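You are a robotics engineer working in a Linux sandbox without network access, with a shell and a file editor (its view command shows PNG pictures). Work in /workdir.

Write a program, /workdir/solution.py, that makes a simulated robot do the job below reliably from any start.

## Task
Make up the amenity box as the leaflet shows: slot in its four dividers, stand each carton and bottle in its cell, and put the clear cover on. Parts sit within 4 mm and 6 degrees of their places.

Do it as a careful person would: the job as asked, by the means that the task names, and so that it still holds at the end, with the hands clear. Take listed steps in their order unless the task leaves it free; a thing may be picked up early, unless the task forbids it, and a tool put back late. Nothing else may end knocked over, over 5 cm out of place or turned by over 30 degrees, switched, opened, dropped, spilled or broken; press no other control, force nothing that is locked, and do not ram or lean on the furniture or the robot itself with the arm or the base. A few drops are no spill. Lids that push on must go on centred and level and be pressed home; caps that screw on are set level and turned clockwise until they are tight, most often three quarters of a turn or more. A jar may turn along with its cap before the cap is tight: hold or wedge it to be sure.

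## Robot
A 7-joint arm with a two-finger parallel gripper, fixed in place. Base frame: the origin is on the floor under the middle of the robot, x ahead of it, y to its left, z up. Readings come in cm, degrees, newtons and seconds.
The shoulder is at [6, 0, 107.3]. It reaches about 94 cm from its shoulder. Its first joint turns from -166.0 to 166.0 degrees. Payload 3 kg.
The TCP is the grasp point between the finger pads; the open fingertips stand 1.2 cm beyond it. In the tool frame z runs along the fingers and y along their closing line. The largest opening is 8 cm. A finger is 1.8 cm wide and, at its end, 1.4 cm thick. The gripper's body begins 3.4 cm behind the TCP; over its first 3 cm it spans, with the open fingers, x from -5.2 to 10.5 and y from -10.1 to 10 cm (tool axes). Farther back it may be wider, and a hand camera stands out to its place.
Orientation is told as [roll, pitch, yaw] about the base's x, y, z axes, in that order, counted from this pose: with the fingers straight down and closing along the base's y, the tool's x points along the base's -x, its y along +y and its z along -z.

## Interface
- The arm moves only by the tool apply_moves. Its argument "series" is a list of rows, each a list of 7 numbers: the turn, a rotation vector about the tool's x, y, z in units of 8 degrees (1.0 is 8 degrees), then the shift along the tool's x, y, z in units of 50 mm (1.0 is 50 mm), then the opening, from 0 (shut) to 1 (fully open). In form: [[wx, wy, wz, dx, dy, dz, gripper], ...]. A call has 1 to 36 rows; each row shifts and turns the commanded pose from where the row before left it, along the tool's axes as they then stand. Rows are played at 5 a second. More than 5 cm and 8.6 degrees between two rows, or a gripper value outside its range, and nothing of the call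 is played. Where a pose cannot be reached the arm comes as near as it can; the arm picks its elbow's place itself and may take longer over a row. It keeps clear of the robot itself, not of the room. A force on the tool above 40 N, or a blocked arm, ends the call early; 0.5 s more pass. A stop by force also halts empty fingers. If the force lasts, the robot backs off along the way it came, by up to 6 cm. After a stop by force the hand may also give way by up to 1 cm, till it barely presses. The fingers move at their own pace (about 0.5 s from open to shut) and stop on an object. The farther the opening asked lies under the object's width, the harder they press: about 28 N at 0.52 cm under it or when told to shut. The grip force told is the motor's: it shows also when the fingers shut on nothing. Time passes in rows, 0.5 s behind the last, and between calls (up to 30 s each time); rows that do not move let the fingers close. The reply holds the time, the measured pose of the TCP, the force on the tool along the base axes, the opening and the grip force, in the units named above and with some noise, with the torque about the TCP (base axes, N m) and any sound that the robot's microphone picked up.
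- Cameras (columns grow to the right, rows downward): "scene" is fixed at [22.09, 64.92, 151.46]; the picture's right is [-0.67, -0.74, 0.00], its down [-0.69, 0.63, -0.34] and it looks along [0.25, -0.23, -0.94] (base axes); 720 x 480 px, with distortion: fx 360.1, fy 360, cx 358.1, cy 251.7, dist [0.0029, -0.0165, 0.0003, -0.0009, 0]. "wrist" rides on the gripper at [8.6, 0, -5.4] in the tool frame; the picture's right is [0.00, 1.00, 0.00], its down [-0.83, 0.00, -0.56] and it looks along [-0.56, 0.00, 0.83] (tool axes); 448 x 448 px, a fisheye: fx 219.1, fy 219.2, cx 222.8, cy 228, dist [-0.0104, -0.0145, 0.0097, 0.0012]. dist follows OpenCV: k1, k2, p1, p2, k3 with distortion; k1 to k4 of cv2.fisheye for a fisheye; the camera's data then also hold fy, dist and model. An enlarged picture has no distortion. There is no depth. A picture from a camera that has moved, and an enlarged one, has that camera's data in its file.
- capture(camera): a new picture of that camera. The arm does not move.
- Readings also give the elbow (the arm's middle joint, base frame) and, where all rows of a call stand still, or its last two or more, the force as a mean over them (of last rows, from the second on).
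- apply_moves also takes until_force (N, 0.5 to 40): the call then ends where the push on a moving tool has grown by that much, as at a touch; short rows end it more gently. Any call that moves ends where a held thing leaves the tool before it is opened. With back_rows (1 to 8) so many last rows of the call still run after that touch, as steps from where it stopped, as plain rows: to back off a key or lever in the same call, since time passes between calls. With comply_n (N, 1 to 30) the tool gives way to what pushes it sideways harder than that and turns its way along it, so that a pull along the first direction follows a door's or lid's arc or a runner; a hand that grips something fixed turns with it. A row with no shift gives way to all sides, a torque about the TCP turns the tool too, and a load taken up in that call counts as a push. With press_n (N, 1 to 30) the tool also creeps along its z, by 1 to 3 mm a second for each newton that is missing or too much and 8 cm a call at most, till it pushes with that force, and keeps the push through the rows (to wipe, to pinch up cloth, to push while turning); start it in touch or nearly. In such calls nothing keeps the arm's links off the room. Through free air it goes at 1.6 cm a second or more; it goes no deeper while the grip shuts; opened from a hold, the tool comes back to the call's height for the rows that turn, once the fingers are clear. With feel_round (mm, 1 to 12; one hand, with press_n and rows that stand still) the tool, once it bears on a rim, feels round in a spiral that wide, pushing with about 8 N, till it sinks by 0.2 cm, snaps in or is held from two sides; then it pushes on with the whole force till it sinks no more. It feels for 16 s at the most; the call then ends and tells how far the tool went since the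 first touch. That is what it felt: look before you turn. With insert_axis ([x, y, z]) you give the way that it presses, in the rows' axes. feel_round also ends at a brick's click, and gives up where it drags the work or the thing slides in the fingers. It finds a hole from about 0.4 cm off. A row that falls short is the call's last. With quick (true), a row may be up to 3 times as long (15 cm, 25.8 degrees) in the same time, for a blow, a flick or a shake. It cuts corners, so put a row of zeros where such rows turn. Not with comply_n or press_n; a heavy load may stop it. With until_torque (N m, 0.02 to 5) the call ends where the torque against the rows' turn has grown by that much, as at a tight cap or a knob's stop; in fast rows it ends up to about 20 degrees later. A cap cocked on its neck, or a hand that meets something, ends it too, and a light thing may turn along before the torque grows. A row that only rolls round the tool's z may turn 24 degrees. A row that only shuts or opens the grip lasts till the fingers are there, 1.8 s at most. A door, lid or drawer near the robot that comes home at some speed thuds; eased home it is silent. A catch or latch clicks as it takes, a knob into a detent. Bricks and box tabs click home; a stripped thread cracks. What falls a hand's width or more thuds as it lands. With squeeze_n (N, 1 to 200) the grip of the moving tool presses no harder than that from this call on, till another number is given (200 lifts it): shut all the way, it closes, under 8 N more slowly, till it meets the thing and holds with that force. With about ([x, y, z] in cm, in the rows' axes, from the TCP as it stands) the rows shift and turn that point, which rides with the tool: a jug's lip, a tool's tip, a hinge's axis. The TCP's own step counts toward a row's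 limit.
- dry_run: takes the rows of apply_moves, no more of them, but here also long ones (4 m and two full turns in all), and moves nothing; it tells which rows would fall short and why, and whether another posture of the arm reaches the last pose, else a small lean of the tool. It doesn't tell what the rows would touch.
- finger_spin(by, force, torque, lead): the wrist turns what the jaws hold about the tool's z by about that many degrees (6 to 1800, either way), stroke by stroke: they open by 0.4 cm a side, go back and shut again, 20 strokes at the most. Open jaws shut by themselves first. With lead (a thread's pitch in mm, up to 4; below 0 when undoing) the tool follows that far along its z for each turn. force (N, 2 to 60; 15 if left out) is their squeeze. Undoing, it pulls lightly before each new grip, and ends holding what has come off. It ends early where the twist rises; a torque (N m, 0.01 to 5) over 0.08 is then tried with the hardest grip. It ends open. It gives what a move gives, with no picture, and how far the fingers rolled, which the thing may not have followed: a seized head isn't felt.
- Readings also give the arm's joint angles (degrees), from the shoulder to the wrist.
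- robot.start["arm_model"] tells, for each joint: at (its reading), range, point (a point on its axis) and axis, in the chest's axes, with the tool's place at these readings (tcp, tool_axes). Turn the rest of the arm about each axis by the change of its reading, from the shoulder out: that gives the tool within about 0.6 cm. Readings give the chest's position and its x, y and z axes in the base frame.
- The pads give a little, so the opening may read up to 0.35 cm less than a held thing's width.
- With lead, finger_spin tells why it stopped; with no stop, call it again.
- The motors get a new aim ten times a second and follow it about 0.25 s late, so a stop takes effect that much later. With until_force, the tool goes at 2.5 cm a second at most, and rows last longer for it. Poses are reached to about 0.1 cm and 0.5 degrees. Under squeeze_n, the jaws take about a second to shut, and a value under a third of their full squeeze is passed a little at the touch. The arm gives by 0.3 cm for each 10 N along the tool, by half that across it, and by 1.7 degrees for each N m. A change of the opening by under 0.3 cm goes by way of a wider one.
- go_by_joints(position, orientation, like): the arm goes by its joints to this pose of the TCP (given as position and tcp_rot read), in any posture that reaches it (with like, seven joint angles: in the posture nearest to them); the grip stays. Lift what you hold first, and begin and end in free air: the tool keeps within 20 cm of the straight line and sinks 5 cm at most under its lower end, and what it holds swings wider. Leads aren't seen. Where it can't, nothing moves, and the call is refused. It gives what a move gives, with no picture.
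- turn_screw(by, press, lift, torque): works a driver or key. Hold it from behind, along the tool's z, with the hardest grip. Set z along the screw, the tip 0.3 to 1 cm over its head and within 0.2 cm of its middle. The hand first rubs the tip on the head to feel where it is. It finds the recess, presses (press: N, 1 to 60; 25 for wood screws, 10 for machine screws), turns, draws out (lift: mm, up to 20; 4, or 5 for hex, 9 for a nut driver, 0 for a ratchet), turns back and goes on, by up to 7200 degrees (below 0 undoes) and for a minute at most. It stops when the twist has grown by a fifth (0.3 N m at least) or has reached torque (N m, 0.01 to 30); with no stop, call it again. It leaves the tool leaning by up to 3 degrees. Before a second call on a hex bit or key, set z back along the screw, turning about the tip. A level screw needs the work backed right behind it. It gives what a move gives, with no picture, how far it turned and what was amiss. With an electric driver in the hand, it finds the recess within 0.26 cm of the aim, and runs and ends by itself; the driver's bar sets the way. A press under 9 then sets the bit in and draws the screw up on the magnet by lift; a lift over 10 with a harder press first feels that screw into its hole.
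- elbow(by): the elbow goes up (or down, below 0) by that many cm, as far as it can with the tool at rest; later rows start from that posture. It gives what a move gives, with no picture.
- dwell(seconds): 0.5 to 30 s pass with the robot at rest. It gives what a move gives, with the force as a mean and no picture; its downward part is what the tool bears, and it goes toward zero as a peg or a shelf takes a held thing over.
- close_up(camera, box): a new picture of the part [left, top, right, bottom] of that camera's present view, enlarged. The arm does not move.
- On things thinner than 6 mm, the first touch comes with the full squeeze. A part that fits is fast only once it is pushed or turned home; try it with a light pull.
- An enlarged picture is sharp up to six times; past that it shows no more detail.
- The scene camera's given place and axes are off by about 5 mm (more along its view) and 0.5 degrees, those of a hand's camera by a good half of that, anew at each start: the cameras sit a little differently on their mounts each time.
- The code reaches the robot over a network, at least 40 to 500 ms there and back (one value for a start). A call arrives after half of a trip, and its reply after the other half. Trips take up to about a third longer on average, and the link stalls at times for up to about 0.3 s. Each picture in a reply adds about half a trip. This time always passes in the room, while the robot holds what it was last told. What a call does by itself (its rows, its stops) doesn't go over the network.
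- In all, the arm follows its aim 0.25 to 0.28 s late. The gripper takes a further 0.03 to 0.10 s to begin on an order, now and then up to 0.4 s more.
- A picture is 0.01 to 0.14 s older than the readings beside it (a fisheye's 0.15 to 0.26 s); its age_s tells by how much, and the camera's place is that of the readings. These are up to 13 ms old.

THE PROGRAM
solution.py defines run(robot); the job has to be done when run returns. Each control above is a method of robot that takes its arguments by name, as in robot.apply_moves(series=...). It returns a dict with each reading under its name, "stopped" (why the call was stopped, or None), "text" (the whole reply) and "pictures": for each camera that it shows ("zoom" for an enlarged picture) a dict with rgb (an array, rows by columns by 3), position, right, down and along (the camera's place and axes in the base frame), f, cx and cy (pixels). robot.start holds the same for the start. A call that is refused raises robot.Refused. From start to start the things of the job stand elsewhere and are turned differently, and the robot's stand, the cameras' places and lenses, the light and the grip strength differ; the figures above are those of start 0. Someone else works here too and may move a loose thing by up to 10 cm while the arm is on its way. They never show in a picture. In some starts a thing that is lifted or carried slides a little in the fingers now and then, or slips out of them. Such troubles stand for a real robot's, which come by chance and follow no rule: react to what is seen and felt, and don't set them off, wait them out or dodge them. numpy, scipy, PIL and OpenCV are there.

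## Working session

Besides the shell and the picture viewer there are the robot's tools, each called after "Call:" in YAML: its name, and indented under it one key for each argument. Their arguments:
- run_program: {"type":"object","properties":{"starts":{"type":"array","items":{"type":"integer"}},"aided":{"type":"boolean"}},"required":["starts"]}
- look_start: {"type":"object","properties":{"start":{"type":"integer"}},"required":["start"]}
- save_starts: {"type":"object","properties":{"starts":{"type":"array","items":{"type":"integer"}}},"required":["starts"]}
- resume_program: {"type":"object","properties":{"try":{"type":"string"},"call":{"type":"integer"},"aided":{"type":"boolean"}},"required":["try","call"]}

Start 0 reads:
clock: 0.0
position: [34.14, 39.16, 108.8]
tcp_rot: [0.0, 0.0, 0.0]
contact_force: [0.5, 0.5, 0.7]
torque: [-0.02, -0.02, 0.03]
gripper_width: 7.99
gripper_force: 0.0
joint angles: [54.1, -11.9, 0.1, 129.4, 0.0, 62.5, 54.2]
elbow: [6.86, 1.37, 140.13]
chest position: [0.02, -0.0, 107.29]
chest axes: [[1.0, 0.0002, 0.0], [-0.0002, 1.0, 0.0], [0.0, 0.0, 1.0]]
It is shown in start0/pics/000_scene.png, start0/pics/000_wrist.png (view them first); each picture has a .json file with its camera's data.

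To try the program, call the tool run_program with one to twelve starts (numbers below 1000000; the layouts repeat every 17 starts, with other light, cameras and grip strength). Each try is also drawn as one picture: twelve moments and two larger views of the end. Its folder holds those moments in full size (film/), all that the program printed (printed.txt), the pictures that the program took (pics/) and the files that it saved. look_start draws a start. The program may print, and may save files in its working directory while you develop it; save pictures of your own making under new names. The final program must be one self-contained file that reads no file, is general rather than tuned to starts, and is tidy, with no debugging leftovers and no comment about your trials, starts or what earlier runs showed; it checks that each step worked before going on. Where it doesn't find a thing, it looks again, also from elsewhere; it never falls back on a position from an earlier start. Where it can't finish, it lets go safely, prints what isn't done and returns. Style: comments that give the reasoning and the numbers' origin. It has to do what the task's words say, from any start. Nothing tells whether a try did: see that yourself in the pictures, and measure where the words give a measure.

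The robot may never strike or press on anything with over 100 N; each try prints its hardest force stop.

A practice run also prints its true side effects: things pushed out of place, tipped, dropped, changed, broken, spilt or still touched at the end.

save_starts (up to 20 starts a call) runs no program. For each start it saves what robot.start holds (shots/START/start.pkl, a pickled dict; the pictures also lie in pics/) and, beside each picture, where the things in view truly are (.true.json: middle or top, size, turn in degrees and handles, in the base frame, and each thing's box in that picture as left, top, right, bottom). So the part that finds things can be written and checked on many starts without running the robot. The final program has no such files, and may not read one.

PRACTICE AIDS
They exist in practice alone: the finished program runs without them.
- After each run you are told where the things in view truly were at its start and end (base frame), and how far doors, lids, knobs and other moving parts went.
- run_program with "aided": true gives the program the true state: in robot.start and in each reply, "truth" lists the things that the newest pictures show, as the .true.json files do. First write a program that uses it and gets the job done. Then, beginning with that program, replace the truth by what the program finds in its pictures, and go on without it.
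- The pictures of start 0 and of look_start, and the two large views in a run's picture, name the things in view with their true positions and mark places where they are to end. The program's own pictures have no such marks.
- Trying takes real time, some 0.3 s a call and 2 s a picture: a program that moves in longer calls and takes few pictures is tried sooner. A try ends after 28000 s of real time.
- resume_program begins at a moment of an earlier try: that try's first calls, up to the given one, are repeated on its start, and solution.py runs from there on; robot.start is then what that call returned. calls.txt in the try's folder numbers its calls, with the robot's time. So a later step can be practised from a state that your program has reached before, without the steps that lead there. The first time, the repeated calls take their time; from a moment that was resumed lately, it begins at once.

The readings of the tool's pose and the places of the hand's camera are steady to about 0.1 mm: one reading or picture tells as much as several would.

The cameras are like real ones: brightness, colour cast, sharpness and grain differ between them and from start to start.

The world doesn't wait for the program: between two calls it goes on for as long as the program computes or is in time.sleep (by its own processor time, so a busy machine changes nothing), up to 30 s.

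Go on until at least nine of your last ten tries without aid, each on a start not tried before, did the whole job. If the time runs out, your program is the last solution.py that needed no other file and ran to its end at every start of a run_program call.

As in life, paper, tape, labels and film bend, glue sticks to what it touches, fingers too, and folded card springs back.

```bash
cd /workdir; ls -laR . | head -50; cat start0/pics/*.json; nproc; free -g; python3 -c "import cv2, scipy, numpy; print(cv2.__version__, scipy.__version__, numpy.__version__)"; python3 --version
```

```text
.:
total 16
drwxr-xr-x  4 agent agent 4096 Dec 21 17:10 .
drwxr-xr-x 22 root  root  4096 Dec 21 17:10 ..
drwxr-xr-x  2 agent agent 4096 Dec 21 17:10 pics
drwxr-xr-x  3 agent agent 4096 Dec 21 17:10 start0

./pics:
total 8
drwxr-xr-x 2 agent agent 4096 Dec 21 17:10 .
drwxr-xr-x 4 agent agent 4096 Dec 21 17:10 ..

./start0:
total 12
drwxr-xr-x 3 agent agent 4096 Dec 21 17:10 .
drwxr-xr-x 4 agent agent 4096 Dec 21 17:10 ..
drwxr-xr-x 2 agent agent 4096 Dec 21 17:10 pics

./start0/pics:
total 688
drwxr-xr-x 2 agent agent   4096 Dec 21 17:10 .
drwxr-xr-x 3 agent agent   4096 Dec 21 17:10 ..
-rw-r--r-- 1 agent agent    275 Jan  1  1970 000_scene.json
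-rw-r--r-- 1 agent agent 429255 Jan  1  1970 000_scene.png
-rw-r--r-- 1 agent agent    270 Jan  1  1970 000_wrist.json
-rw-r--r-- 1 agent agent 255918 Jan  1  1970 000_wrist.png
{"position": [22.09, 64.92, 151.46], "right": [-0.6749, -0.7379, 0.0], "down": [-0.6926, 0.6334, -0.345], "along": [0.2546, -0.2328, -0.9386], "f": 360.1, "cx": 358.1, "cy": 251.7, "fy": 360.0, "dist": [0.0029, -0.0165, 0.0003, -0.0009, 0], "model": "radial", "age_s": 0.071}{"position": [25.55, 39.19, 114.17], "right": [-0.0003, 1.0, -0.0008], "down": [0.8271, 0.0007, 0.562], "along": [0.562, -0.0005, -0.8271], "f": 219.1, "cx": 222.8, "cy": 228.0, "fy": 219.2, "dist": [-0.0104, -0.0145, 0.0097, 0.0012], "model": "fisheye", "age_s": 0.223}2
               total        used        free      shared  buff/cache   available
Mem:               3           0           3           0           0           3
Swap:              0           0           0
4.12.0 1.16.1 2.3.5
Python 3.13.15
```

View /workdir/start0/pics/000_scene.png

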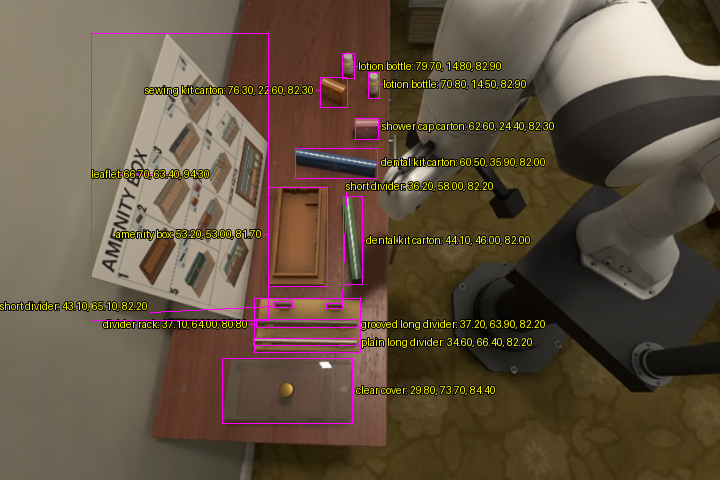

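View /workdir/start0/pics/000_wrist.png

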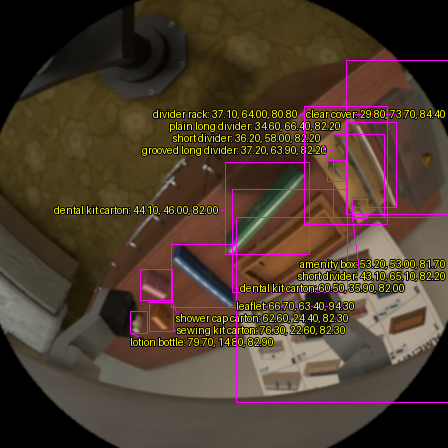

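Call:
save_starts:
  starts: [0,1,2,3,4,5,6,7,8,9,10,11,12,13,14,15,16]

```text
shots/0: start.pkl, pics/000_scene.true.json, pics/000_wrist.true.json
shots/1: start.pkl, pics/000_scene.true.json, pics/000_wrist.true.json
shots/2: start.pkl, pics/000_scene.true.json, pics/000_wrist.true.json
shots/3: start.pkl, pics/000_scene.true.json, pics/000_wrist.true.json
shots/4: start.pkl, pics/000_scene.true.json, pics/000_wrist.true.json
shots/5: start.pkl, pics/000_scene.true.json, pics/000_wrist.true.json
shots/6: start.pkl, pics/000_scene.true.json, pics/000_wrist.true.json
shots/7: start.pkl, pics/000_scene.true.json, pics/000_wrist.true.json
shots/8: start.pkl, pics/000_scene.true.json, pics/000_wrist.true.json
shots/9: start.pkl, pics/000_scene.true.json, pics/000_wrist.true.json
shots/10: start.pkl, pics/000_scene.true.json, pics/000_wrist.true.json
shots/11: start.pkl, pics/000_scene.true.json, pics/000_wrist.true.json
shots/12: start.pkl, pics/000_scene.true.json, pics/000_wrist.true.json
shots/13: start.pkl, pics/000_scene.true.json, pics/000_wrist.true.json
shots/14: start.pkl, pics/000_scene.true.json, pics/000_wrist.true.json
shots/15: start.pkl, pics/000_scene.true.json, pics/000_wrist.true.json
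shots/16: start.pkl, pics/000_scene.true.json, pics/000_wrist.true.json
```

Call:
look_start:
  start: 1

```text
clock: 0.0
position: [26.48, 41.04, 106.75]
tcp_rot: [0.0, 0.0, 0.0]
contact_force: [0.2, 0.0, 0.7]
torque: [0.0, -0.01, -0.01]
gripper_width: 8.0
gripper_force: 0.1
joint angles: [62.8, -14.9, 0.7, 135.6, 0.2, 59.3, 63.3]
elbow: [5.86, -0.05, 139.94]
chest position: [0.01, -0.01, 107.3]
chest axes: [[1.0, 0.0002, 0.0], [-0.0002, 1.0, 0.0], [0.0, 0.0, 1.0]]
pictures: runs/002_start1/pics/000_scene.png, runs/002_start1/pics/000_wrist.png
```

```bash
cd /workdir; ls -R shots/0; cat shots/0/pics/000_scene.true.json; echo; python3 -c "
import pickle
d=pickle.load(open('shots/0/start.pkl','rb'))
for k,v in d.items():
    if k=='pictures':
        for c,p in v.items():
            print(c,{a:(b if a!='rgb' else b.shape) for a,b in p.items()})
    else: print(k,repr(v))
"
```

```text
shots/0:
pics
start.pkl

shots/0/pics:
000_scene.json
000_scene.png
000_scene.true.json
000_wrist.json
000_wrist.png
000_wrist.true.json
{"time_s": 0.0, "things": [{"name": "amenity box", "centre": [53.2, 53.0, 81.7], "size": [22.8, 11.2, 3.4], "yaw": -43.0, "tilt": 0, "foot_top_z": [80.0, 83.4], "box": [268, 187, 327, 286]}, {"name": "plain long divider", "centre": [34.6, 66.4, 82.2], "size": [19.1, 0.4, 3.2], "yaw": 46.0, "tilt": 0, "foot_top_z": [80.6, 83.8], "box": [253, 338, 357, 345]}, {"name": "grooved long divider", "centre": [37.2, 63.9, 82.2], "size": [19.1, 0.7, 3.2], "yaw": 46.0, "tilt": 0, "foot_top_z": [80.6, 83.8], "box": [256, 319, 357, 327]}, {"name": "short divider", "centre": [36.2, 58.0, 82.2], "size": [3.0, 0.4, 3.2], "yaw": 46.0, "tilt": 0, "foot_top_z": [80.6, 83.8], "box": [326, 303, 342, 308]}, {"name": "short divider", "centre": [43.1, 65.1, 82.2], "size": [3.0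, 0.4, 3.2], "yaw": 46.0, "tilt": 0, "foot_top_z": [80.6, 83.8], "box": [274, 301, 292, 307]}, {"name": "dental kit carton", "centre": [60.5, 35.9, 82.0], "size": [18.3, 1.8, 4.0], "yaw": -144.0, "tilt": 0, "foot_top_z": [80.0, 84.0], "box": [295, 148, 377, 178]}, {"name": "dental kit carton", "centre": [44.1, 46.0, 82.0], "size": [18.3, 1.8, 4.0], "yaw": -36.0, "tilt": 0, "foot_top_z": [80.0, 84.0], "box": [343, 196, 362, 284]}, {"name": "shower cap carton", "centre": [62.6, 24.4, 82.3], "size": [5.5, 2.3, 4.6], "yaw": -132.0, "tilt": 0, "foot_top_z": [80.0, 84.6], "box": [355, 118, 378, 139]}, {"name": "sewing kit carton", "centre": [76.3, 22.6, 82.3], "size": [6.1, 2.3, 4.6], "yaw": -163.0, "tilt": 0, "foot_top_z": [80.0, 84.6], "box": [320, 77, 347, 107]}, {"name": "lotion bottle", "centre": [79.7, 14.8, 82.9], "size": [2.6, 2.6, 5.9], "yaw": -46.0, "tilt": 0, "foot_top_z": [80.0, 85.9], "box": [342, 53, 354, 78]}, {"name": "lotion bottle", "centre": [70.8, 14.5, 82.9], "size": [2.6, 2.6, 5.9], "yaw": -97.0, "tilt": 0, "foot_top_z": [80.0, 85.9], "box": [368, 72, 379, 98]}, {"name": "clear cover", "centre": [29.8, 73.7, 84.4], "size": [21.2, 10.0, 8.8], "yaw": 46.0, "tilt": 0, "foot_top_z": [80.0, 88.8], "box": [222, 358, 352, 423]}, {"name": "divider rack", "centre": [37.1, 64.0, 80.8], "size": [10.0, 20.0, 1.6], "yaw": -44.0, "tilt": 0, "foot_top_z": [80.0, 81.6], "box": [254, 298, 360, 352]}, {"name": "leaflet", "centre": [66.7, 63.4, 94.3], "size": [42.0, 14.5, 28.7], "yaw": -45.0, "tilt": 0, "foot_top_z": [80.0, 108.7], "box": [91, 33, 268, 320]}]}
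stopped None
text 'clock: 0.0\nposition: [34.14, 39.16, 108.8]\ntcp_rot: [0.0, 0.0, 0.0]\ncontact_force: [0.5, 0.5, 0.7]\ntorque: [-0.02, -0.02, 0.03]\ngripper_width: 7.99\ngripper_force: 0.0\njoint angles: [54.1, -11.9, 0.1, 129.4, 0.0, 62.5, 54.2]\nelbow: [6.86, 1.37, 140.13]\nchest position: [0.02, -0.0, 107.29]\nchest axes: [[1.0, 0.0002, 0.0], [-0.0002, 1.0, 0.0], [0.0, 0.0, 1.0]]'
clock 0.0
position [34.14, 39.16, 108.8]
tcp_rot [0.0, 0.0, 0.0]
contact_force [0.5, 0.5, 0.7]
torque [-0.02, -0.02, 0.03]
gripper_width 7.99
gripper_force 0.0
joint angles [54.1, -11.9, 0.1, 129.4, 0.0, 62.5, 54.2]
elbow [6.86, 1.37, 140.13]
chest position [0.02, -0.0, 107.29]
chest axes [[1.0, 0.0002, 0.0], [-0.0002, 1.0, 0.0], [0.0, 0.0, 1.0]]
scene {'position': array([ 22.09,  64.92, 151.46]), 'right': array([-0.6749, -0.7379,  0.    ]), 'down': array([-0.6926,  0.6334, -0.345 ]), 'along': array([ 0.2546, -0.2328, -0.9386]), 'f': 360.1, 'cx': 358.1, 'cy': 251.7, 'fy': 360.0, 'dist': array([ 0.0029, -0.0165,  0.0003, -0.0009,  0.    ]), 'model': 'radial', 'age_s': 0.071, 'rgb': (480, 720, 3)}
wrist {'position': array([ 25.55,  39.19, 114.17]), 'right': array([-3.e-04,  1.e+00, -8.e-04]), 'down': array([8.271e-01, 7.000e-04, 5.620e-01]), 'along': array([ 5.620e-01, -5.000e-04, -8.271e-01]), 'f': 219.1, 'cx': 222.8, 'cy': 228.0, 'fy': 219.2, 'dist': array([-0.0104, -0.0145,  0.0097,  0.0012]), 'model': 'fisheye', 'age_s': 0.223, 'rgb': (448, 448, 3)}
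arm_model {'at': [54.14, -11.9, 0.13, 129.43, 0.03, 62.46, 54.25], 'range': [[-164.0, 164.0], [-99.0, 99.0], [-164.0, 164.0], [6.0, 174.0], [-164.0, 164.0], [-33.0, 179.0], [-209.0, 119.0]], 'point': [[6.0, 0.0, 0.0], [6.0, 0.0, 0.0], [2.18, -5.28, 30.92], [6.9, 1.27, 32.62], [29.01, 32.01, 22.19], [29.01, 32.01, 22.19], [34.15, 39.15, 11.49]], 'axis': [[0.0, 0.0, 1.0], [-0.8105, 0.5858, 0.0], [-0.1208, -0.1672, 0.9785], [-0.8118, 0.584, -0.0005], [0.518, 0.7197, -0.4622], [-0.8117, 0.5841, -0.0001], [0.0001, 0.0001, -1.0]], 'slides': [False, False, False, False, False, False, False], 'tcp': [34.15, 39.15, 1.49], 'tool_axes': [[-1.0, -0.0002, -0.0001], [-0.0002, 1.0, 0.0001], [0.0001, 0.0001, -1.0]]}
```

View /workdir/runs/002_start1/pics/000_scene.png

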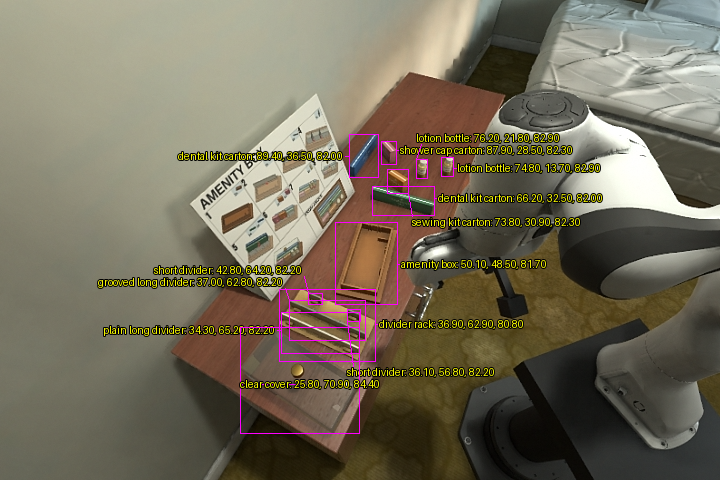

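```bash
cd /workdir; mkdir -p dev; cat > dev/ov.py <<'E'
import pickle, json, numpy as np, cv2
ims=[];ws=[]
for s in range(17):
    d=pickle.load(open(f'shots/{s}/start.pkl','rb'))
    p=d['pictures']['scene']
    print(s,d['position'],d['tcp_rot'],d['chest position'],d['chest axes'][0],d['joint angles'])
    print('   cam',p['position'],p['along'],p['f'],p['rgb'].shape, p['dist'])
    w=d['pictures']['wrist']
    print('   wrist',np.round(w['position']-d['position'],2),w['along'],w['f'],w['rgb'].shape,w['model'])
    t=json.load(open(f'shots/{s}/pics/000_scene.true.json'))
    for th in t['things']:
        print('      ',th['name'],th['centre'],th['size'],th['yaw'],th['foot_top_z'])
    im=p['rgb'][:,:,::-1].copy(); cv2.putText(im,str(s),(10,30),0,1,(0,255,255),2); ims.append(cv2.resize(im,(720,480)))
for k in range(0,17,6):
    g=ims[k:k+6]
    while len(g)<6: g.append(np.zeros_like(ims[0]))
    cv2.imwrite(f'dev/ov{k//6}.png',np.vstack([np.hstack(g[i:i+2]) for i in (0,2,4)]))
E
python3 dev/ov.py
```

```text
0 [34.14, 39.16, 108.8] [0.0, 0.0, 0.0] [0.02, -0.0, 107.29] [1.0, 0.0002, 0.0] [54.1, -11.9, 0.1, 129.4, 0.0, 62.5, 54.2]
   cam [ 22.09  64.92 151.46] [ 0.2546 -0.2328 -0.9386] 360.1 (480, 720, 3) [ 0.0029 -0.0165  0.0003 -0.0009  0.    ]
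   wrist [-8.59  0.03  5.37] [ 5.620e-01 -5.000e-04 -8.271e-01] 219.1 (448, 448, 3) fisheye
       amenity box [53.2, 53.0, 81.7] [22.8, 11.2, 3.4] -43.0 [80.0, 83.4]
       plain long divider [34.6, 66.4, 82.2] [19.1, 0.4, 3.2] 46.0 [80.6, 83.8]
       grooved long divider [37.2, 63.9, 82.2] [19.1, 0.7, 3.2] 46.0 [80.6, 83.8]
       short divider [36.2, 58.0, 82.2] [3.0, 0.4, 3.2] 46.0 [80.6, 83.8]
       short divider [43.1, 65.1, 82.2] [3.0, 0.4, 3.2] 46.0 [80.6, 83.8]
       dental kit carton [60.5, 35.9, 82.0] [18.3, 1.8, 4.0] -144.0 [80.0, 84.0]
       dental kit carton [44.1, 46.0, 82.0] [18.3, 1.8, 4.0] -36.0 [80.0, 84.0]
       shower cap carton [62.6, 24.4, 82.3] [5.5, 2.3, 4.6] -132.0 [80.0, 84.6]
       sewing kit carton [76.3, 22.6, 82.3] [6.1, 2.3, 4.6] -163.0 [80.0, 84.6]
       lotion bottle [79.7, 14.8, 82.9] [2.6, 2.6, 5.9] -46.0 [80.0, 85.9]
       lotion bottle [70.8, 14.5, 82.9] [2.6, 2.6, 5.9] -97.0 [80.0, 85.9]
       clear cover [29.8, 73.7, 84.4] [21.2, 10.0, 8.8] 46.0 [80.0, 88.8]
       divider rack [37.1, 64.0, 80.8] [10.0, 20.0, 1.6] -44.0 [80.0, 81.6]
       leaflet [66.7, 63.4, 94.3] [42.0, 14.5, 28.7] -45.0 [80.0, 108.7]
1 [26.48, 41.04, 106.75] [0.0, 0.0, 0.0] [0.01, -0.01, 107.3] [1.0, 0.0002, 0.0] [62.8, -14.9, 0.7, 135.6, 0.2, 59.3, 63.3]
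   cam [  5.2   64.93 151.5 ] [ 0.5602 -0.181  -0.8083] 327.8 (480, 720, 3) [ 0.0029 -0.0165  0.0003 -0.0009  0.    ]
   wrist [-8.66 -0.03  5.4 ] [ 0.5628 -0.0009 -0.8266] 219.1 (448, 448, 3) fisheye
       amenity box [50.1, 48.5, 81.7] [22.8, 11.2, 3.4] -32.0 [80.0, 83.4]
       plain long divider [34.3, 65.2, 82.2] [19.1, 0.4, 3.2] 47.0 [80.6, 83.8]
       grooved long divider [37.0, 62.8, 82.2] [19.1, 0.7, 3.2] 47.0 [80.6, 83.8]
       short divider [36.1, 56.8, 82.2] [3.0, 0.4, 3.2] 47.0 [80.6, 83.8]
       short divider [42.8, 64.2, 82.2] [3.0, 0.4, 3.2] 47.0 [80.6, 83.8]
       dental kit carton [89.4, 36.5, 82.0] [18.3, 1.8, 4.0] -43.0 [80.0, 84.0]
       dental kit carton [66.2, 32.5, 82.0] [18.3, 1.8, 4.0] 50.0 [80.0, 84.0]
       shower cap carton [87.9, 28.5, 82.3] [5.5, 2.3, 4.6] -171.0 [80.0, 84.6]
       sewing kit carton [73.8, 30.9, 82.3] [6.1, 2.3, 4.6] 27.0 [80.0, 84.6]
       lotion bottle [76.2, 21.8, 82.9] [2.6, 2.6, 5.9] -40.0 [80.0, 85.9]
       lotion bottle [74.8, 13.7, 82.9] [2.6, 2.6, 5.9] -19.0 [80.0, 85.9]
       clear cover [25.8, 70.9, 84.4] [21.2, 10.0, 8.8] 42.0 [80.0, 88.8]
       divider rack [36.9, 62.9, 80.8] [10.0, 20.0, 1.6] -43.0 [80.0, 81.6]
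2 [38.28, 40.85, 105.29] [0.0, 0.0, 0.0] [-0.01, 0.01, 107.29] [1.0, 0.0, 0.0] [51.5, -3.5, 0.2, 125.5, 0.0, 58.0, 51.7]
   cam [ 22.17  65.05 151.48] [ 0.4608  0.1462 -0.8754] 352.5 (480, 720, 3) [ 0.0029 -0.0165  0.0003 -0.0009  0.    ]
   wrist [-8.75 -0.05  5.3 ] [ 5.628e-01  4.000e-04 -8.266e-01] 219.1 (448, 448, 3) fisheye
       amenity box [58.3, 54.7, 81.7] [22.8, 11.2, 3.4] -46.0 [80.0, 83.4]
       plain long divider [40.5, 68.1, 82.2] [19.1, 0.4, 3.2] 44.0 [80.6, 83.8]
       grooved long divider [43.0, 65.5, 82.2] [19.1, 0.7, 3.2] 44.0 [80.6, 83.8]
       short divider [41.7, 59.6, 82.2] [3.0, 0.4, 3.2] 44.0 [80.6, 83.8]
       short divider [48.9, 66.6, 82.2] [3.0, 0.4, 3.2] 44.0 [80.6, 83.8]
       dental kit carton [53.1, 39.5, 82.0] [18.3, 1.8, 4.0] 129.0 [80.0, 84.0]
       dental kit carton [60.7, 39.3, 82.0] [18.3, 1.8, 4.0] -45.0 [80.0, 84.0]
       shower cap carton [75.0, 24.1, 82.3] [5.5, 2.3, 4.6] 138.0 [80.0, 84.6]
       sewing kit carton [82.3, 17.4, 82.3] [6.1, 2.3, 4.6] -148.0 [80.0, 84.6]
       lotion bottle [67.1, 26.7, 82.9] [2.6, 2.6, 5.9] -114.0 [80.0, 85.9]
       lotion bottle [66.9, 40.7, 82.9] [2.6, 2.6, 5.9] -114.0 [80.0, 85.9]
       clear cover [30.2, 75.4, 84.4] [21.2, 10.0, 8.8] 46.0 [80.0, 88.8]
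       divider rack [42.9, 65.6, 80.8] [10.0, 20.0, 1.6] -46.0 [80.0, 81.6]
       leaflet [67.0, 69.1, 94.3] [42.0, 14.5, 28.7] -45.0 [80.0, 108.7]
3 [53.57, 6.06, 105.43] [0.0, 0.0, 0.0] [-0.0, -0.0, 107.31] [1.0, 0.0002, 0.0] [6.4, -10.5, 0.8, 133.1, 0.2, 57.4, 7.1]
   cam [ 21.97  64.84 151.48] [-0.0983 -0.4481 -0.8886] 317.0 (480, 720, 3) [ 0.0029 -0.0165  0.0003 -0.0009  0.    ]
   wrist [-8.69  0.02  5.39] [ 5.629e-01  6.000e-04 -8.265e-01] 219.1 (448, 448, 3) fisheye
       amenity box [43.4, 56.6, 81.7] [22.8, 11.2, 3.4] 166.0 [80.0, 83.4]
       plain long divider [28.3, 73.5, 82.2] [19.1, 0.4, 3.2] 45.0 [80.6, 83.8]
       grooved long divider [30.9, 71.0, 82.2] [19.1, 0.7, 3.2] 45.0 [80.6, 83.8]
       short divider [29.7, 65.1, 82.2] [3.0, 0.4, 3.2] 45.0 [80.6, 83.8]
       short divider [36.8, 72.1, 82.2] [3.0, 0.4, 3.2] 45.0 [80.6, 83.8]
       dental kit carton [56.8, 43.1, 82.0] [18.3, 1.8, 4.0] 36.0 [80.0, 84.0]
       dental kit carton [59.5, 26.3, 82.0] [18.3, 1.8, 4.0] 137.0 [80.0, 84.0]
       shower cap carton [73.5, 22.5, 82.3] [5.5, 2.3, 4.6] 66.0 [80.0, 84.6]
       sewing kit carton [74.6, 46.1, 82.3] [6.1, 2.3, 4.6] -59.0 [80.0, 84.6]
       lotion bottle [80.4, 27.8, 82.9] [2.6, 2.6, 5.9] -36.0 [80.0, 85.9]
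       lotion bottle [61.8, 31.0, 82.9] [2.6, 2.6, 5.9] -106.0 [80.0, 85.9]
       clear cover [21.5, 79.4, 84.4] [21.2, 10.0, 8.8] 43.0 [80.0, 88.8]
4 [4.93, 41.13, 111.18] [0.0, 0.0, 0.0] [-0.01, 0.01, 107.3] [1.0, 0.0, 0.0] [64.0, -28.3, 24.3, 138.4, 12.1, 68.2, 81.1]
   cam [ 21.97  64.87 151.46] [-0.1098 -0.3741 -0.9209] 354.3 (480, 720, 3) [ 0.0029 -0.0165  0.0003 -0.0009  0.    ]
   wrist [-8.6  -0.03  5.41] [ 5.618e-01 -2.000e-04 -8.272e-01] 219.1 (448, 448, 3) fisheye
       amenity box [53.2, 56.5, 81.7] [22.8, 11.2, 3.4] -44.0 [80.0, 83.4]
       plain long divider [34.8, 71.8, 82.2] [19.1, 0.4, 3.2] 41.0 [80.6, 83.8]
       grooved long divider [37.2, 69.0, 82.2] [19.1, 0.7, 3.2] 41.0 [80.6, 83.8]
       short divider [35.7, 63.2, 82.2] [3.0, 0.4, 3.2] 41.0 [80.6, 83.8]
       short divider [43.2, 69.8, 82.2] [3.0, 0.4, 3.2] 41.0 [80.6, 83.8]
       dental kit carton [63.3, 45.6, 82.0] [18.3, 1.8, 4.0] 45.0 [80.0, 84.0]
       dental kit carton [63.9, 37.4, 82.0] [18.3, 1.8, 4.0] 34.0 [80.0, 84.0]
       shower cap carton [74.1, 31.1, 82.3] [5.5, 2.3, 4.6] -7.0 [80.0, 84.6]
       sewing kit carton [79.9, 41.2, 82.3] [6.1, 2.3, 4.6] -133.0 [80.0, 84.6]
       lotion bottle [63.8, 26.1, 82.9] [2.6, 2.6, 5.9] 97.0 [80.0, 85.9]
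       lotion bottle [85.0, 38.8, 82.9] [2.6, 2.6, 5.9] 157.0 [80.0, 85.9]
       clear cover [35.4, 85.7, 84.4] [21.2, 10.0, 8.8] 42.0 [80.0, 88.8]
5 [36.72, 14.98, 113.53] [0.0, 0.0, 0.0] [0.0, -0.03, 107.3] [1.0, 0.0, 0.0] [23.2, -39.7, 2.3, 145.6, 1.5, 74.0, 24.5]
   cam [  5.16 -49.78 151.56] [ 0.4522  0.6158 -0.6452] 343.2 (480, 720, 3) [ 0.0029 -0.0165  0.0003 -0.0009  0.    ]
   wrist [-8.57  0.02  5.4 ] [ 0.5626  0.0009 -0.8267] 219.1 (448, 448, 3) fisheye
       amenity box [44.3, 54.4, 81.7] [22.8, 11.2, 3.4] -45.0 [80.0, 83.4]
       plain long divider [23.5, 67.9, 82.2] [19.1, 0.4, 3.2] 51.0 [80.6, 83.8]
       grooved long divider [26.3, 65.6, 82.2] [19.1, 0.7, 3.2] 51.0 [80.6, 83.8]
       short divider [25.7, 59.6, 82.2] [3.0, 0.4, 3.2] 51.0 [80.6, 83.8]
       short divider [32.1, 67.4, 82.2] [3.0, 0.4, 3.2] 51.0 [80.6, 83.8]
       dental kit carton [43.4, 36.6, 82.0] [18.3, 1.8, 4.0] -20.0 [80.0, 84.0]
       dental kit carton [62.3, 24.6, 82.0] [18.3, 1.8, 4.0] 140.0 [80.0, 84.0]
       shower cap carton [33.0, 45.9, 82.3] [5.5, 2.3, 4.6] -178.0 [80.0, 84.6]
       sewing kit carton [61.3, 16.9, 82.3] [6.1, 2.3, 4.6] -20.0 [80.0, 84.6]
       lotion bottle [60.0, 46.9, 82.9] [2.6, 2.6, 5.9] 58.0 [80.0, 85.9]
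       lotion bottle [73.3, 25.5, 82.9] [2.6, 2.6, 5.9] -90.0 [80.0, 85.9]
       clear cover [20.4, 78.4, 84.4] [21.2, 10.0, 8.8] 43.0 [80.0, 88.8]
6 [49.84, -0.98, 109.14] [0.0, 0.0, 0.0] [-0.01, 0.01, 107.28] [1.0, 0.0002, 0.0] [-0.7, -19.8, -0.6, 136.6, -0.2, 63.2, -1.1]
   cam [  5.19  49.93 151.5 ] [ 0.5404 -0.1991 -0.8175] 331.8 (480, 720, 3) [ 0.0029 -0.0165  0.0003 -0.0009  0.    ]
   wrist [-8.6  -0.06  5.38] [ 5.617e-01 -1.000e-04 -8.273e-01] 219.1 (448, 448, 3) fisheye
       amenity box [51.9, 54.9, 81.7] [22.8, 11.2, 3.4] -124.0 [80.0, 83.4]
       plain long divider [37.9, 69.9, 82.2] [19.1, 0.4, 3.2] 43.0 [80.6, 83.8]
       grooved long divider [40.4, 67.2, 82.2] [19.1, 0.7, 3.2] 43.0 [80.6, 83.8]
       short divider [39.0, 61.4, 82.2] [3.0, 0.4, 3.2] 43.0 [80.6, 83.8]
       short divider [46.3, 68.2, 82.2] [3.0, 0.4, 3.2] 43.0 [80.6, 83.8]
       dental kit carton [60.4, 40.7, 82.0] [18.3, 1.8, 4.0] -99.0 [80.0, 84.0]
       dental kit carton [78.3, 44.6, 82.0] [18.3, 1.8, 4.0] -45.0 [80.0, 84.0]
       shower cap carton [75.4, 33.6, 82.3] [5.5, 2.3, 4.6] -167.0 [80.0, 84.6]
       sewing kit carton [78.3, 26.5, 82.3] [6.1, 2.3, 4.6] -115.0 [80.0, 84.6]
       lotion bottle [65.6, 27.3, 82.9] [2.6, 2.6, 5.9] -157.0 [80.0, 85.9]
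       lotion bottle [68.6, 35.9, 82.9] [2.6, 2.6, 5.9] -32.0 [80.0, 85.9]
       clear cover [25.8, 78.7, 84.4] [21.2, 10.0, 8.8] 39.0 [80.0, 88.8]
7 [0.77, 40.13, 111.97] [0.0, 0.0, 0.0] [0.01, -0.0, 107.32] [1.0, 0.0002, 0.0] [56.0, -34.0, 35.3, 138.0, 19.9, 71.8, 80.0]
   cam [ 39.97  64.84 151.48] [-0.0718 -0.4662 -0.8818] 317.2 (480, 720, 3) [ 0.0029 -0.0165  0.0003 -0.0009  0.    ]
   wrist [-8.65 -0.07  5.38] [ 5.619e-01 -4.000e-04 -8.272e-01] 219.1 (448, 448, 3) fisheye
       amenity box [37.2, 57.3, 81.7] [22.8, 11.2, 3.4] -42.0 [80.0, 83.4]
       plain long divider [21.2, 73.5, 82.2] [19.1, 0.4, 3.2] 45.0 [80.6, 83.8]
       grooved long divider [23.8, 71.0, 82.2] [19.1, 0.7, 3.2] 45.0 [80.6, 83.8]
       short divider [22.6, 65.1, 82.2] [3.0, 0.4, 3.2] 45.0 [80.6, 83.8]
       short divider [29.7, 72.1, 82.2] [3.0, 0.4, 3.2] 45.0 [80.6, 83.8]
       dental kit carton [45.0, 42.6, 82.0] [18.3, 1.8, 4.0] 42.0 [80.0, 84.0]
       dental kit carton [74.9, 33.3, 82.0] [18.3, 1.8, 4.0] -107.0 [80.0, 84.0]
       shower cap carton [50.6, 26.6, 82.3] [5.5, 2.3, 4.6] 147.0 [80.0, 84.6]
       sewing kit carton [58.0, 28.6, 82.3] [6.1, 2.3, 4.6] 59.0 [80.0, 84.6]
       lotion bottle [61.2, 23.0, 82.9] [2.6, 2.6, 5.9] 63.0 [80.0, 85.9]
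       lotion bottle [68.7, 46.2, 82.9] [2.6, 2.6, 5.9] 121.0 [80.0, 85.9]
       clear cover [13.3, 79.4, 84.4] [21.2, 10.0, 8.8] 44.0 [80.0, 88.8]
8 [35.84, 24.58, 112.06] [0.0, 0.0, 0.0] [0.01, -0.01, 107.3] [1.0, 0.0002, 0.0] [38.1, -30.6, 1.2, 141.4, 0.6, 69.2, 38.9]
   cam [  5.06  64.83 151.48] [ 0.174  -0.476  -0.8621] 349.0 (480, 720, 3) [ 0.0029 -0.0165  0.0003 -0.0009  0.    ]
   wrist [-8.67 -0.03  5.39] [ 0.5619 -0.0012 -0.8272] 219.1 (448, 448, 3) fisheye
       amenity box [48.3, 55.4, 81.7] [22.8, 11.2, 3.4] -48.0 [80.0, 83.4]
       plain long divider [31.8, 70.0, 82.2] [19.1, 0.4, 3.2] 45.0 [80.6, 83.8]
       grooved long divider [34.4, 67.4, 82.2] [19.1, 0.7, 3.2] 45.0 [80.6, 83.8]
       short divider [33.2, 61.5, 82.2] [3.0, 0.4, 3.2] 45.0 [80.6, 83.8]
       short divider [40.3, 68.6, 82.2] [3.0, 0.4, 3.2] 45.0 [80.6, 83.8]
       dental kit carton [38.9, 47.6, 82.0] [18.3, 1.8, 4.0] 134.0 [80.0, 84.0]
       dental kit carton [67.0, 42.7, 82.0] [18.3, 1.8, 4.0] 63.0 [80.0, 84.0]
       shower cap carton [59.9, 26.7, 82.3] [5.5, 2.3, 4.6] 153.0 [80.0, 84.6]
       sewing kit carton [81.5, 37.8, 82.3] [6.1, 2.3, 4.6] -54.0 [80.0, 84.6]
       lotion bottle [72.8, 25.7, 82.9] [2.6, 2.6, 5.9] -42.0 [80.0, 85.9]
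       lotion bottle [53.2, 34.5, 82.9] [2.6, 2.6, 5.9] -104.0 [80.0, 85.9]
       clear cover [22.7, 73.7, 84.4] [21.2, 10.0, 8.8] 46.0 [80.0, 88.8]
9 [-2.14, 42.94, 109.02] [0.0, 0.0, 0.0] [-0.0, -0.0, 107.31] [1.0, 0.0002, 0.0] [61.9, -24.8, 35.4, 136.6, 15.6, 64.9, 87.9]
   cam [ 22.    64.97 151.44] [-0.0193 -0.0974 -0.9951] 332.1 (480, 720, 3) [ 0.0029 -0.0165  0.0003 -0.0009  0.    ]
   wrist [-8.6  -0.04  5.41] [ 5.622e-01 -2.000e-04 -8.270e-01] 219.1 (448, 448, 3) fisheye
       amenity box [39.4, 67.0, 81.7] [22.8, 11.2, 3.4] -49.0 [80.0, 83.4]
       plain long divider [21.2, 80.6, 82.2] [19.1, 0.4, 3.2] 45.0 [80.6, 83.8]
       grooved long divider [23.8, 78.0, 82.2] [19.1, 0.7, 3.2] 45.0 [80.6, 83.8]
       short divider [22.6, 72.1, 82.2] [3.0, 0.4, 3.2] 45.0 [80.6, 83.8]
       short divider [29.7, 79.2, 82.2] [3.0, 0.4, 3.2] 45.0 [80.6, 83.8]
       dental kit carton [48.1, 52.4, 82.0] [18.3, 1.8, 4.0] 45.0 [80.0, 84.0]
       dental kit carton [61.3, 30.9, 82.0] [18.3, 1.8, 4.0] -34.0 [80.0, 84.0]
       shower cap carton [59.2, 53.3, 82.3] [5.5, 2.3, 4.6] -159.0 [80.0, 84.6]
       sewing kit carton [37.6, 50.1, 82.3] [6.1, 2.3, 4.6] -140.0 [80.0, 84.6]
       lotion bottle [65.0, 48.1, 82.9] [2.6, 2.6, 5.9] 70.0 [80.0, 85.9]
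       lotion bottle [48.4, 44.2, 82.9] [2.6, 2.6, 5.9] -83.0 [80.0, 85.9]
       clear cover [12.9, 85.5, 84.4] [21.2, 10.0, 8.8] 53.0 [80.0, 88.8]
10 [9.61, 51.38, 112.68] [0.0, 0.0, 0.0] [-0.0, -0.01, 107.3] [1.0, 0.0002, 0.0] [69.9, -8.0, 15.3, 119.1, 2.3, 68.6, 84.2]
   cam [ 39.93 -49.65 135.72] [-0.179   0.9643 -0.195 ] 372.9 (480, 720, 3) [ 0.0029 -0.0165  0.0003 -0.0009  0.    ]
   wrist [-8.59  0.02  5.37] [ 0.5629  0.0021 -0.8266] 219.1 (448, 448, 3) fisheye
       amenity box [57.3, 53.5, 81.7] [22.8, 11.2, 3.4] -33.0 [80.0, 83.4]
       plain long divider [39.7, 69.8, 82.2] [19.1, 0.4, 3.2] 43.0 [80.6, 83.8]
       grooved long divider [42.2, 67.2, 82.2] [19.1, 0.7, 3.2] 43.0 [80.6, 83.8]
       short divider [40.8, 61.3, 82.2] [3.0, 0.4, 3.2] 43.0 [80.6, 83.8]
       short divider [48.1, 68.1, 82.2] [3.0, 0.4, 3.2] 43.0 [80.6, 83.8]
       dental kit carton [66.8, 42.1, 82.0] [18.3, 1.8, 4.0] 45.0 [80.0, 84.0]
       dental kit carton [70.7, 38.1, 82.0] [18.3, 1.8, 4.0] 49.0 [80.0, 84.0]
       shower cap carton [45.3, 46.2, 82.3] [5.5, 2.3, 4.6] -57.0 [80.0, 84.6]
       sewing kit carton [73.5, 24.4, 82.3] [6.1, 2.3, 4.6] 23.0 [80.0, 84.6]
       lotion bottle [80.3, 21.9, 82.9] [2.6, 2.6, 5.9] 45.0 [80.0, 85.9]
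       lotion bottle [76.8, 34.9, 82.9] [2.6, 2.6, 5.9] -22.0 [80.0, 85.9]
       clear cover [29.5, 75.2, 84.4] [21.2, 10.0, 8.8] -149.0 [80.0, 88.8]
11 [32.03, 36.46, 108.84] [0.0, 0.0, 0.0] [-0.01, -0.01, 107.3] [1.0, 0.0002, 0.0] [67.0, -18.4, -11.7, 135.4, -4.1, 62.7, 57.8]
   cam [ 21.99  64.82 135.49] [-0.0291 -0.5106 -0.8593] 300.2 (480, 720, 3) [ 0.0029 -0.0165  0.0003 -0.0009  0.    ]
   wrist [-8.63  0.02  5.41] [ 5.625e-01  8.000e-04 -8.268e-01] 219.1 (448, 448, 3) fisheye
       amenity box [48.6, 50.4, 81.7] [22.8, 11.2, 3.4] -152.0 [80.0, 83.4]
       plain long divider [34.9, 65.4, 82.2] [19.1, 0.4, 3.2] 50.0 [80.6, 83.8]
       grooved long divider [37.7, 63.1, 82.2] [19.1, 0.7, 3.2] 50.0 [80.6, 83.8]
       short divider [37.0, 57.1, 82.2] [3.0, 0.4, 3.2] 50.0 [80.6, 83.8]
       short divider [43.4, 64.8, 82.2] [3.0, 0.4, 3.2] 50.0 [80.6, 83.8]
       dental kit carton [79.4, 41.9, 82.0] [18.3, 1.8, 4.0] -135.0 [80.0, 84.0]
       dental kit carton [63.0, 34.0, 82.0] [18.3, 1.8, 4.0] 61.0 [80.0, 84.0]
       shower cap carton [68.5, 26.4, 82.3] [5.5, 2.3, 4.6] 68.0 [80.0, 84.6]
       sewing kit carton [86.8, 21.7, 82.3] [6.1, 2.3, 4.6] -50.0 [80.0, 84.6]
       lotion bottle [56.5, 40.0, 82.9] [2.6, 2.6, 5.9] 118.0 [80.0, 85.9]
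       lotion bottle [80.5, 17.8, 82.9] [2.6, 2.6, 5.9] -108.0 [80.0, 85.9]
       clear cover [26.5, 72.3, 84.4] [21.2, 10.0, 8.8] 49.0 [80.0, 88.8]
       divider rack [37.6, 63.2, 80.8] [10.0, 20.0, 1.6] -40.0 [80.0, 81.6]
12 [42.21, -4.95, 110.1] [0.0, 0.0, 0.0] [0.02, -0.01, 107.28] [1.0, 0.0, 0.0] [-6.5, -34.1, -1.2, 146.9, -0.7, 67.2, -7.2]
   cam [  5.2  -50.01 151.5 ] [ 0.5558 -0.0272 -0.8308] 330.0 (480, 720, 3) [ 0.0029 -0.0165  0.0003 -0.0009  0.    ]
   wrist [-8.7   0.04  5.37] [ 5.620e-01 -1.000e-04 -8.272e-01] 219.1 (448, 448, 3) fisheye
       amenity box [48.2, -43.3, 81.7] [22.8, 11.2, 3.4] 76.0 [80.0, 83.4]
       plain long divider [66.2, -27.5, 82.2] [19.1, 0.4, 3.2] -44.0 [80.6, 83.8]
       grooved long divider [63.7, -30.1, 82.2] [19.1, 0.7, 3.2] -44.0 [80.6, 83.8]
       short divider [57.8, -29.1, 82.2] [3.0, 0.4, 3.2] -44.0 [80.6, 83.8]
       short divider [65.0, -36.0, 82.2] [3.0, 0.4, 3.2] -44.0 [80.6, 83.8]
       dental kit carton [38.5, -56.2, 82.0] [18.3, 1.8, 4.0] -45.0 [80.0, 84.0]
       dental kit carton [32.4, -84.2, 82.0] [18.3, 1.8, 4.0] -128.0 [80.0, 84.0]
       shower cap carton [16.9, -72.5, 82.3] [5.5, 2.3, 4.6] -41.0 [80.0, 84.6]
       sewing kit carton [34.9, -64.5, 82.3] [6.1, 2.3, 4.6] -84.0 [80.0, 84.6]
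       lotion bottle [29.1, -75.0, 82.9] [2.6, 2.6, 5.9] 67.0 [80.0, 85.9]
       lotion bottle [20.6, -57.9, 82.9] [2.6, 2.6, 5.9] 84.0 [80.0, 85.9]
       clear cover [75.7, -24.4, 84.4] [21.2, 10.0, 8.8] -47.0 [80.0, 88.8]
       divider rack [63.8, -30.0, 80.8] [10.0, 20.0, 1.6] -134.0 [80.0, 81.6]
13 [22.52, 49.49, 114.51] [0.0, 0.0, 0.0] [-0.02, -0.0, 107.31] [1.0, 0.0002, 0.0] [70.4, -7.0, 1.0, 115.6, 0.1, 71.4, 71.4]
   cam [ 22.02 -49.67 151.66] [ 0.0374  0.9196 -0.391 ] 391.6 (480, 720, 3) [ 0.0029 -0.0165  0.0003 -0.0009  0.    ]
   wrist [-8.62 -0.08  5.39] [ 5.620e-01 -7.000e-04 -8.272e-01] 219.1 (448, 448, 3) fisheye
       amenity box [41.5, 48.2, 81.7] [22.8, 11.2, 3.4] -43.0 [80.0, 83.4]
       plain long divider [23.0, 60.7, 82.2] [19.1, 0.4, 3.2] 45.0 [80.6, 83.8]
       grooved long divider [25.6, 58.1, 82.2] [19.1, 0.7, 3.2] 45.0 [80.6, 83.8]
       short divider [24.5, 52.2, 82.2] [3.0, 0.4, 3.2] 45.0 [80.6, 83.8]
       short divider [31.5, 59.3, 82.2] [3.0, 0.4, 3.2] 45.0 [80.6, 83.8]
       dental kit carton [53.5, 28.8, 82.0] [18.3, 1.8, 4.0] 135.0 [80.0, 84.0]
       dental kit carton [79.1, 24.6, 82.0] [18.3, 1.8, 4.0] 38.0 [80.0, 84.0]
       shower cap carton [32.2, 41.6, 82.3] [5.5, 2.3, 4.6] 116.0 [80.0, 84.6]
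       sewing kit carton [63.0, 40.3, 82.3] [6.1, 2.3, 4.6] 43.0 [80.0, 84.6]
       lotion bottle [49.4, 24.2, 82.9] [2.6, 2.6, 5.9] 89.0 [80.0, 85.9]
       lotion bottle [42.1, 30.6, 82.9] [2.6, 2.6, 5.9] 109.0 [80.0, 85.9]
       clear cover [19.0, 72.3, 84.4] [21.2, 10.0, 8.8] -132.0 [80.0, 88.8]
       divider rack [25.5, 58.2, 80.8] [10.0, 20.0, 1.6] -45.0 [80.0, 81.6]
       leaflet [51.2, 64.4, 94.3] [42.0, 14.5, 28.7] -42.0 [80.0, 108.7]
14 [39.7, 10.45, 110.32] [0.0, 0.0, 0.0] [0.0, -0.01, 107.3] [1.0, 0.0, 0.0] [16.1, -36.6, 1.0, 148.4, 0.6, 68.3, 16.7]
   cam [ 22.11  64.92 151.47] [ 0.3058 -0.2296 -0.924 ] 300.7 (480, 720, 3) [ 0.0029 -0.0165  0.0003 -0.0009  0.    ]
   wrist [-8.61  0.05  5.4 ] [ 0.5625 -0.     -0.8267] 219.1 (448, 448, 3) fisheye
       amenity box [42.3, 55.7, 81.7] [22.8, 11.2, 3.4] 58.0 [80.0, 83.4]
       plain long divider [27.5, 71.3, 82.2] [19.1, 0.4, 3.2] 32.0 [80.6, 83.8]
       grooved long divider [29.5, 68.2, 82.2] [19.1, 0.7, 3.2] 32.0 [80.6, 83.8]
       short divider [27.0, 62.7, 82.2] [3.0, 0.4, 3.2] 32.0 [80.6, 83.8]
       short divider [35.5, 68.0, 82.2] [3.0, 0.4, 3.2] 32.0 [80.6, 83.8]
       dental kit carton [53.2, 49.8, 82.0] [18.3, 1.8, 4.0] 40.0 [80.0, 84.0]
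       dental kit carton [58.2, 46.6, 82.0] [18.3, 1.8, 4.0] 46.0 [80.0, 84.0]
       shower cap carton [69.6, 24.8, 82.3] [5.5, 2.3, 4.6] -102.0 [80.0, 84.6]
       sewing kit carton [64.5, 40.6, 82.3] [6.1, 2.3, 4.6] -142.0 [80.0, 84.6]
       lotion bottle [58.9, 31.9, 82.9] [2.6, 2.6, 5.9] -79.0 [80.0, 85.9]
       lotion bottle [72.9, 43.5, 82.9] [2.6, 2.6, 5.9] -175.0 [80.0, 85.9]
       clear cover [19.4, 84.6, 84.4] [21.2, 10.0, 8.8] 46.0 [80.0, 88.8]
15 [29.58, 47.54, 111.54] [0.0, 0.0, 0.0] [0.02, 0.01, 107.31] [1.0, 0.0, 0.0] [61.7, -4.7, 1.9, 117.4, 0.2, 67.3, 63.5]
   cam [ 39.96  64.89 135.46] [-0.1283 -0.3126 -0.9412] 298.8 (480, 720, 3) [ 0.0029 -0.0165  0.0003 -0.0009  0.    ]
   wrist [-8.6   0.07  5.37] [ 0.5619 -0.0023 -0.8273] 219.1 (448, 448, 3) fisheye
       amenity box [38.6, 52.4, 81.7] [22.8, 11.2, 3.4] -41.0 [80.0, 83.4]
       plain long divider [24.7, 70.0, 82.2] [19.1, 0.4, 3.2] 45.0 [80.6, 83.8]
       grooved long divider [27.3, 67.4, 82.2] [19.1, 0.7, 3.2] 45.0 [80.6, 83.8]
       short divider [26.2, 61.5, 82.2] [3.0, 0.4, 3.2] 45.0 [80.6, 83.8]
       short divider [33.2, 68.6, 82.2] [3.0, 0.4, 3.2] 45.0 [80.6, 83.8]
       dental kit carton [52.7, 43.3, 82.0] [18.3, 1.8, 4.0] 47.0 [80.0, 84.0]
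       dental kit carton [65.5, 24.5, 82.0] [18.3, 1.8, 4.0] -135.0 [80.0, 84.0]
       shower cap carton [68.0, 16.6, 82.3] [5.5, 2.3, 4.6] -105.0 [80.0, 84.6]
       sewing kit carton [73.9, 36.6, 82.3] [6.1, 2.3, 4.6] -78.0 [80.0, 84.6]
       lotion bottle [64.4, 46.2, 82.9] [2.6, 2.6, 5.9] 111.0 [80.0, 85.9]
       lotion bottle [35.7, 41.4, 82.9] [2.6, 2.6, 5.9] 163.0 [80.0, 85.9]
       clear cover [15.0, 74.8, 84.4] [21.2, 10.0, 8.8] 42.0 [80.0, 88.8]
       divider rack [27.2, 67.5, 80.8] [10.0, 20.0, 1.6] -45.0 [80.0, 81.6]
       leaflet [52.4, 70.1, 94.3] [42.0, 14.5, 28.7] -44.0 [80.0, 108.7]
16 [30.36, 47.02, 110.21] [0.0, 0.0, 0.0] [0.03, -0.0, 107.3] [1.0, 0.0, 0.0] [60.6, -4.4, 2.0, 119.0, 0.2, 65.3, 62.5]
   cam [ 39.89  64.95 151.46] [-0.3126 -0.1474 -0.9384] 323.8 (480, 720, 3) [ 0.0029 -0.0165  0.0003 -0.0009  0.    ]
   wrist [-8.64 -0.01  5.38] [ 5.627e-01  3.000e-04 -8.266e-01] 219.1 (448, 448, 3) fisheye
       amenity box [44.7, 59.2, 81.7] [22.8, 11.2, 3.4] 135.0 [80.0, 83.4]
       plain long divider [23.1, 74.8, 82.2] [19.1, 0.4, 3.2] 39.0 [80.6, 83.8]
       grooved long divider [25.4, 71.9, 82.2] [19.1, 0.7, 3.2] 39.0 [80.6, 83.8]
       short divider [23.6, 66.2, 82.2] [3.0, 0.4, 3.2] 39.0 [80.6, 83.8]
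       short divider [31.4, 72.4, 82.2] [3.0, 0.4, 3.2] 39.0 [80.6, 83.8]
       dental kit carton [37.7, 49.3, 82.0] [18.3, 1.8, 4.0] 118.0 [80.0, 84.0]
       dental kit carton [55.6, 44.9, 82.0] [18.3, 1.8, 4.0] 34.0 [80.0, 84.0]
       shower cap carton [72.8, 54.0, 82.3] [5.5, 2.3, 4.6] 99.0 [80.0, 84.6]
       sewing kit carton [59.3, 34.0, 82.3] [6.1, 2.3, 4.6] -3.0 [80.0, 84.6]
       lotion bottle [70.7, 39.4, 82.9] [2.6, 2.6, 5.9] 90.0 [80.0, 85.9]
       lotion bottle [67.6, 31.2, 82.9] [2.6, 2.6, 5.9] -180.0 [80.0, 85.9]
       clear cover [15.8, 82.2, 84.4] [21.2, 10.0, 8.8] 49.0 [80.0, 88.8]
       divider rack [25.3, 72.0, 80.8] [10.0, 20.0, 1.6] -51.0 [80.0, 81.6]
       leaflet [54.7, 74.5, 94.3] [42.0, 14.5, 28.7] -45.0 [80.0, 108.7]
```

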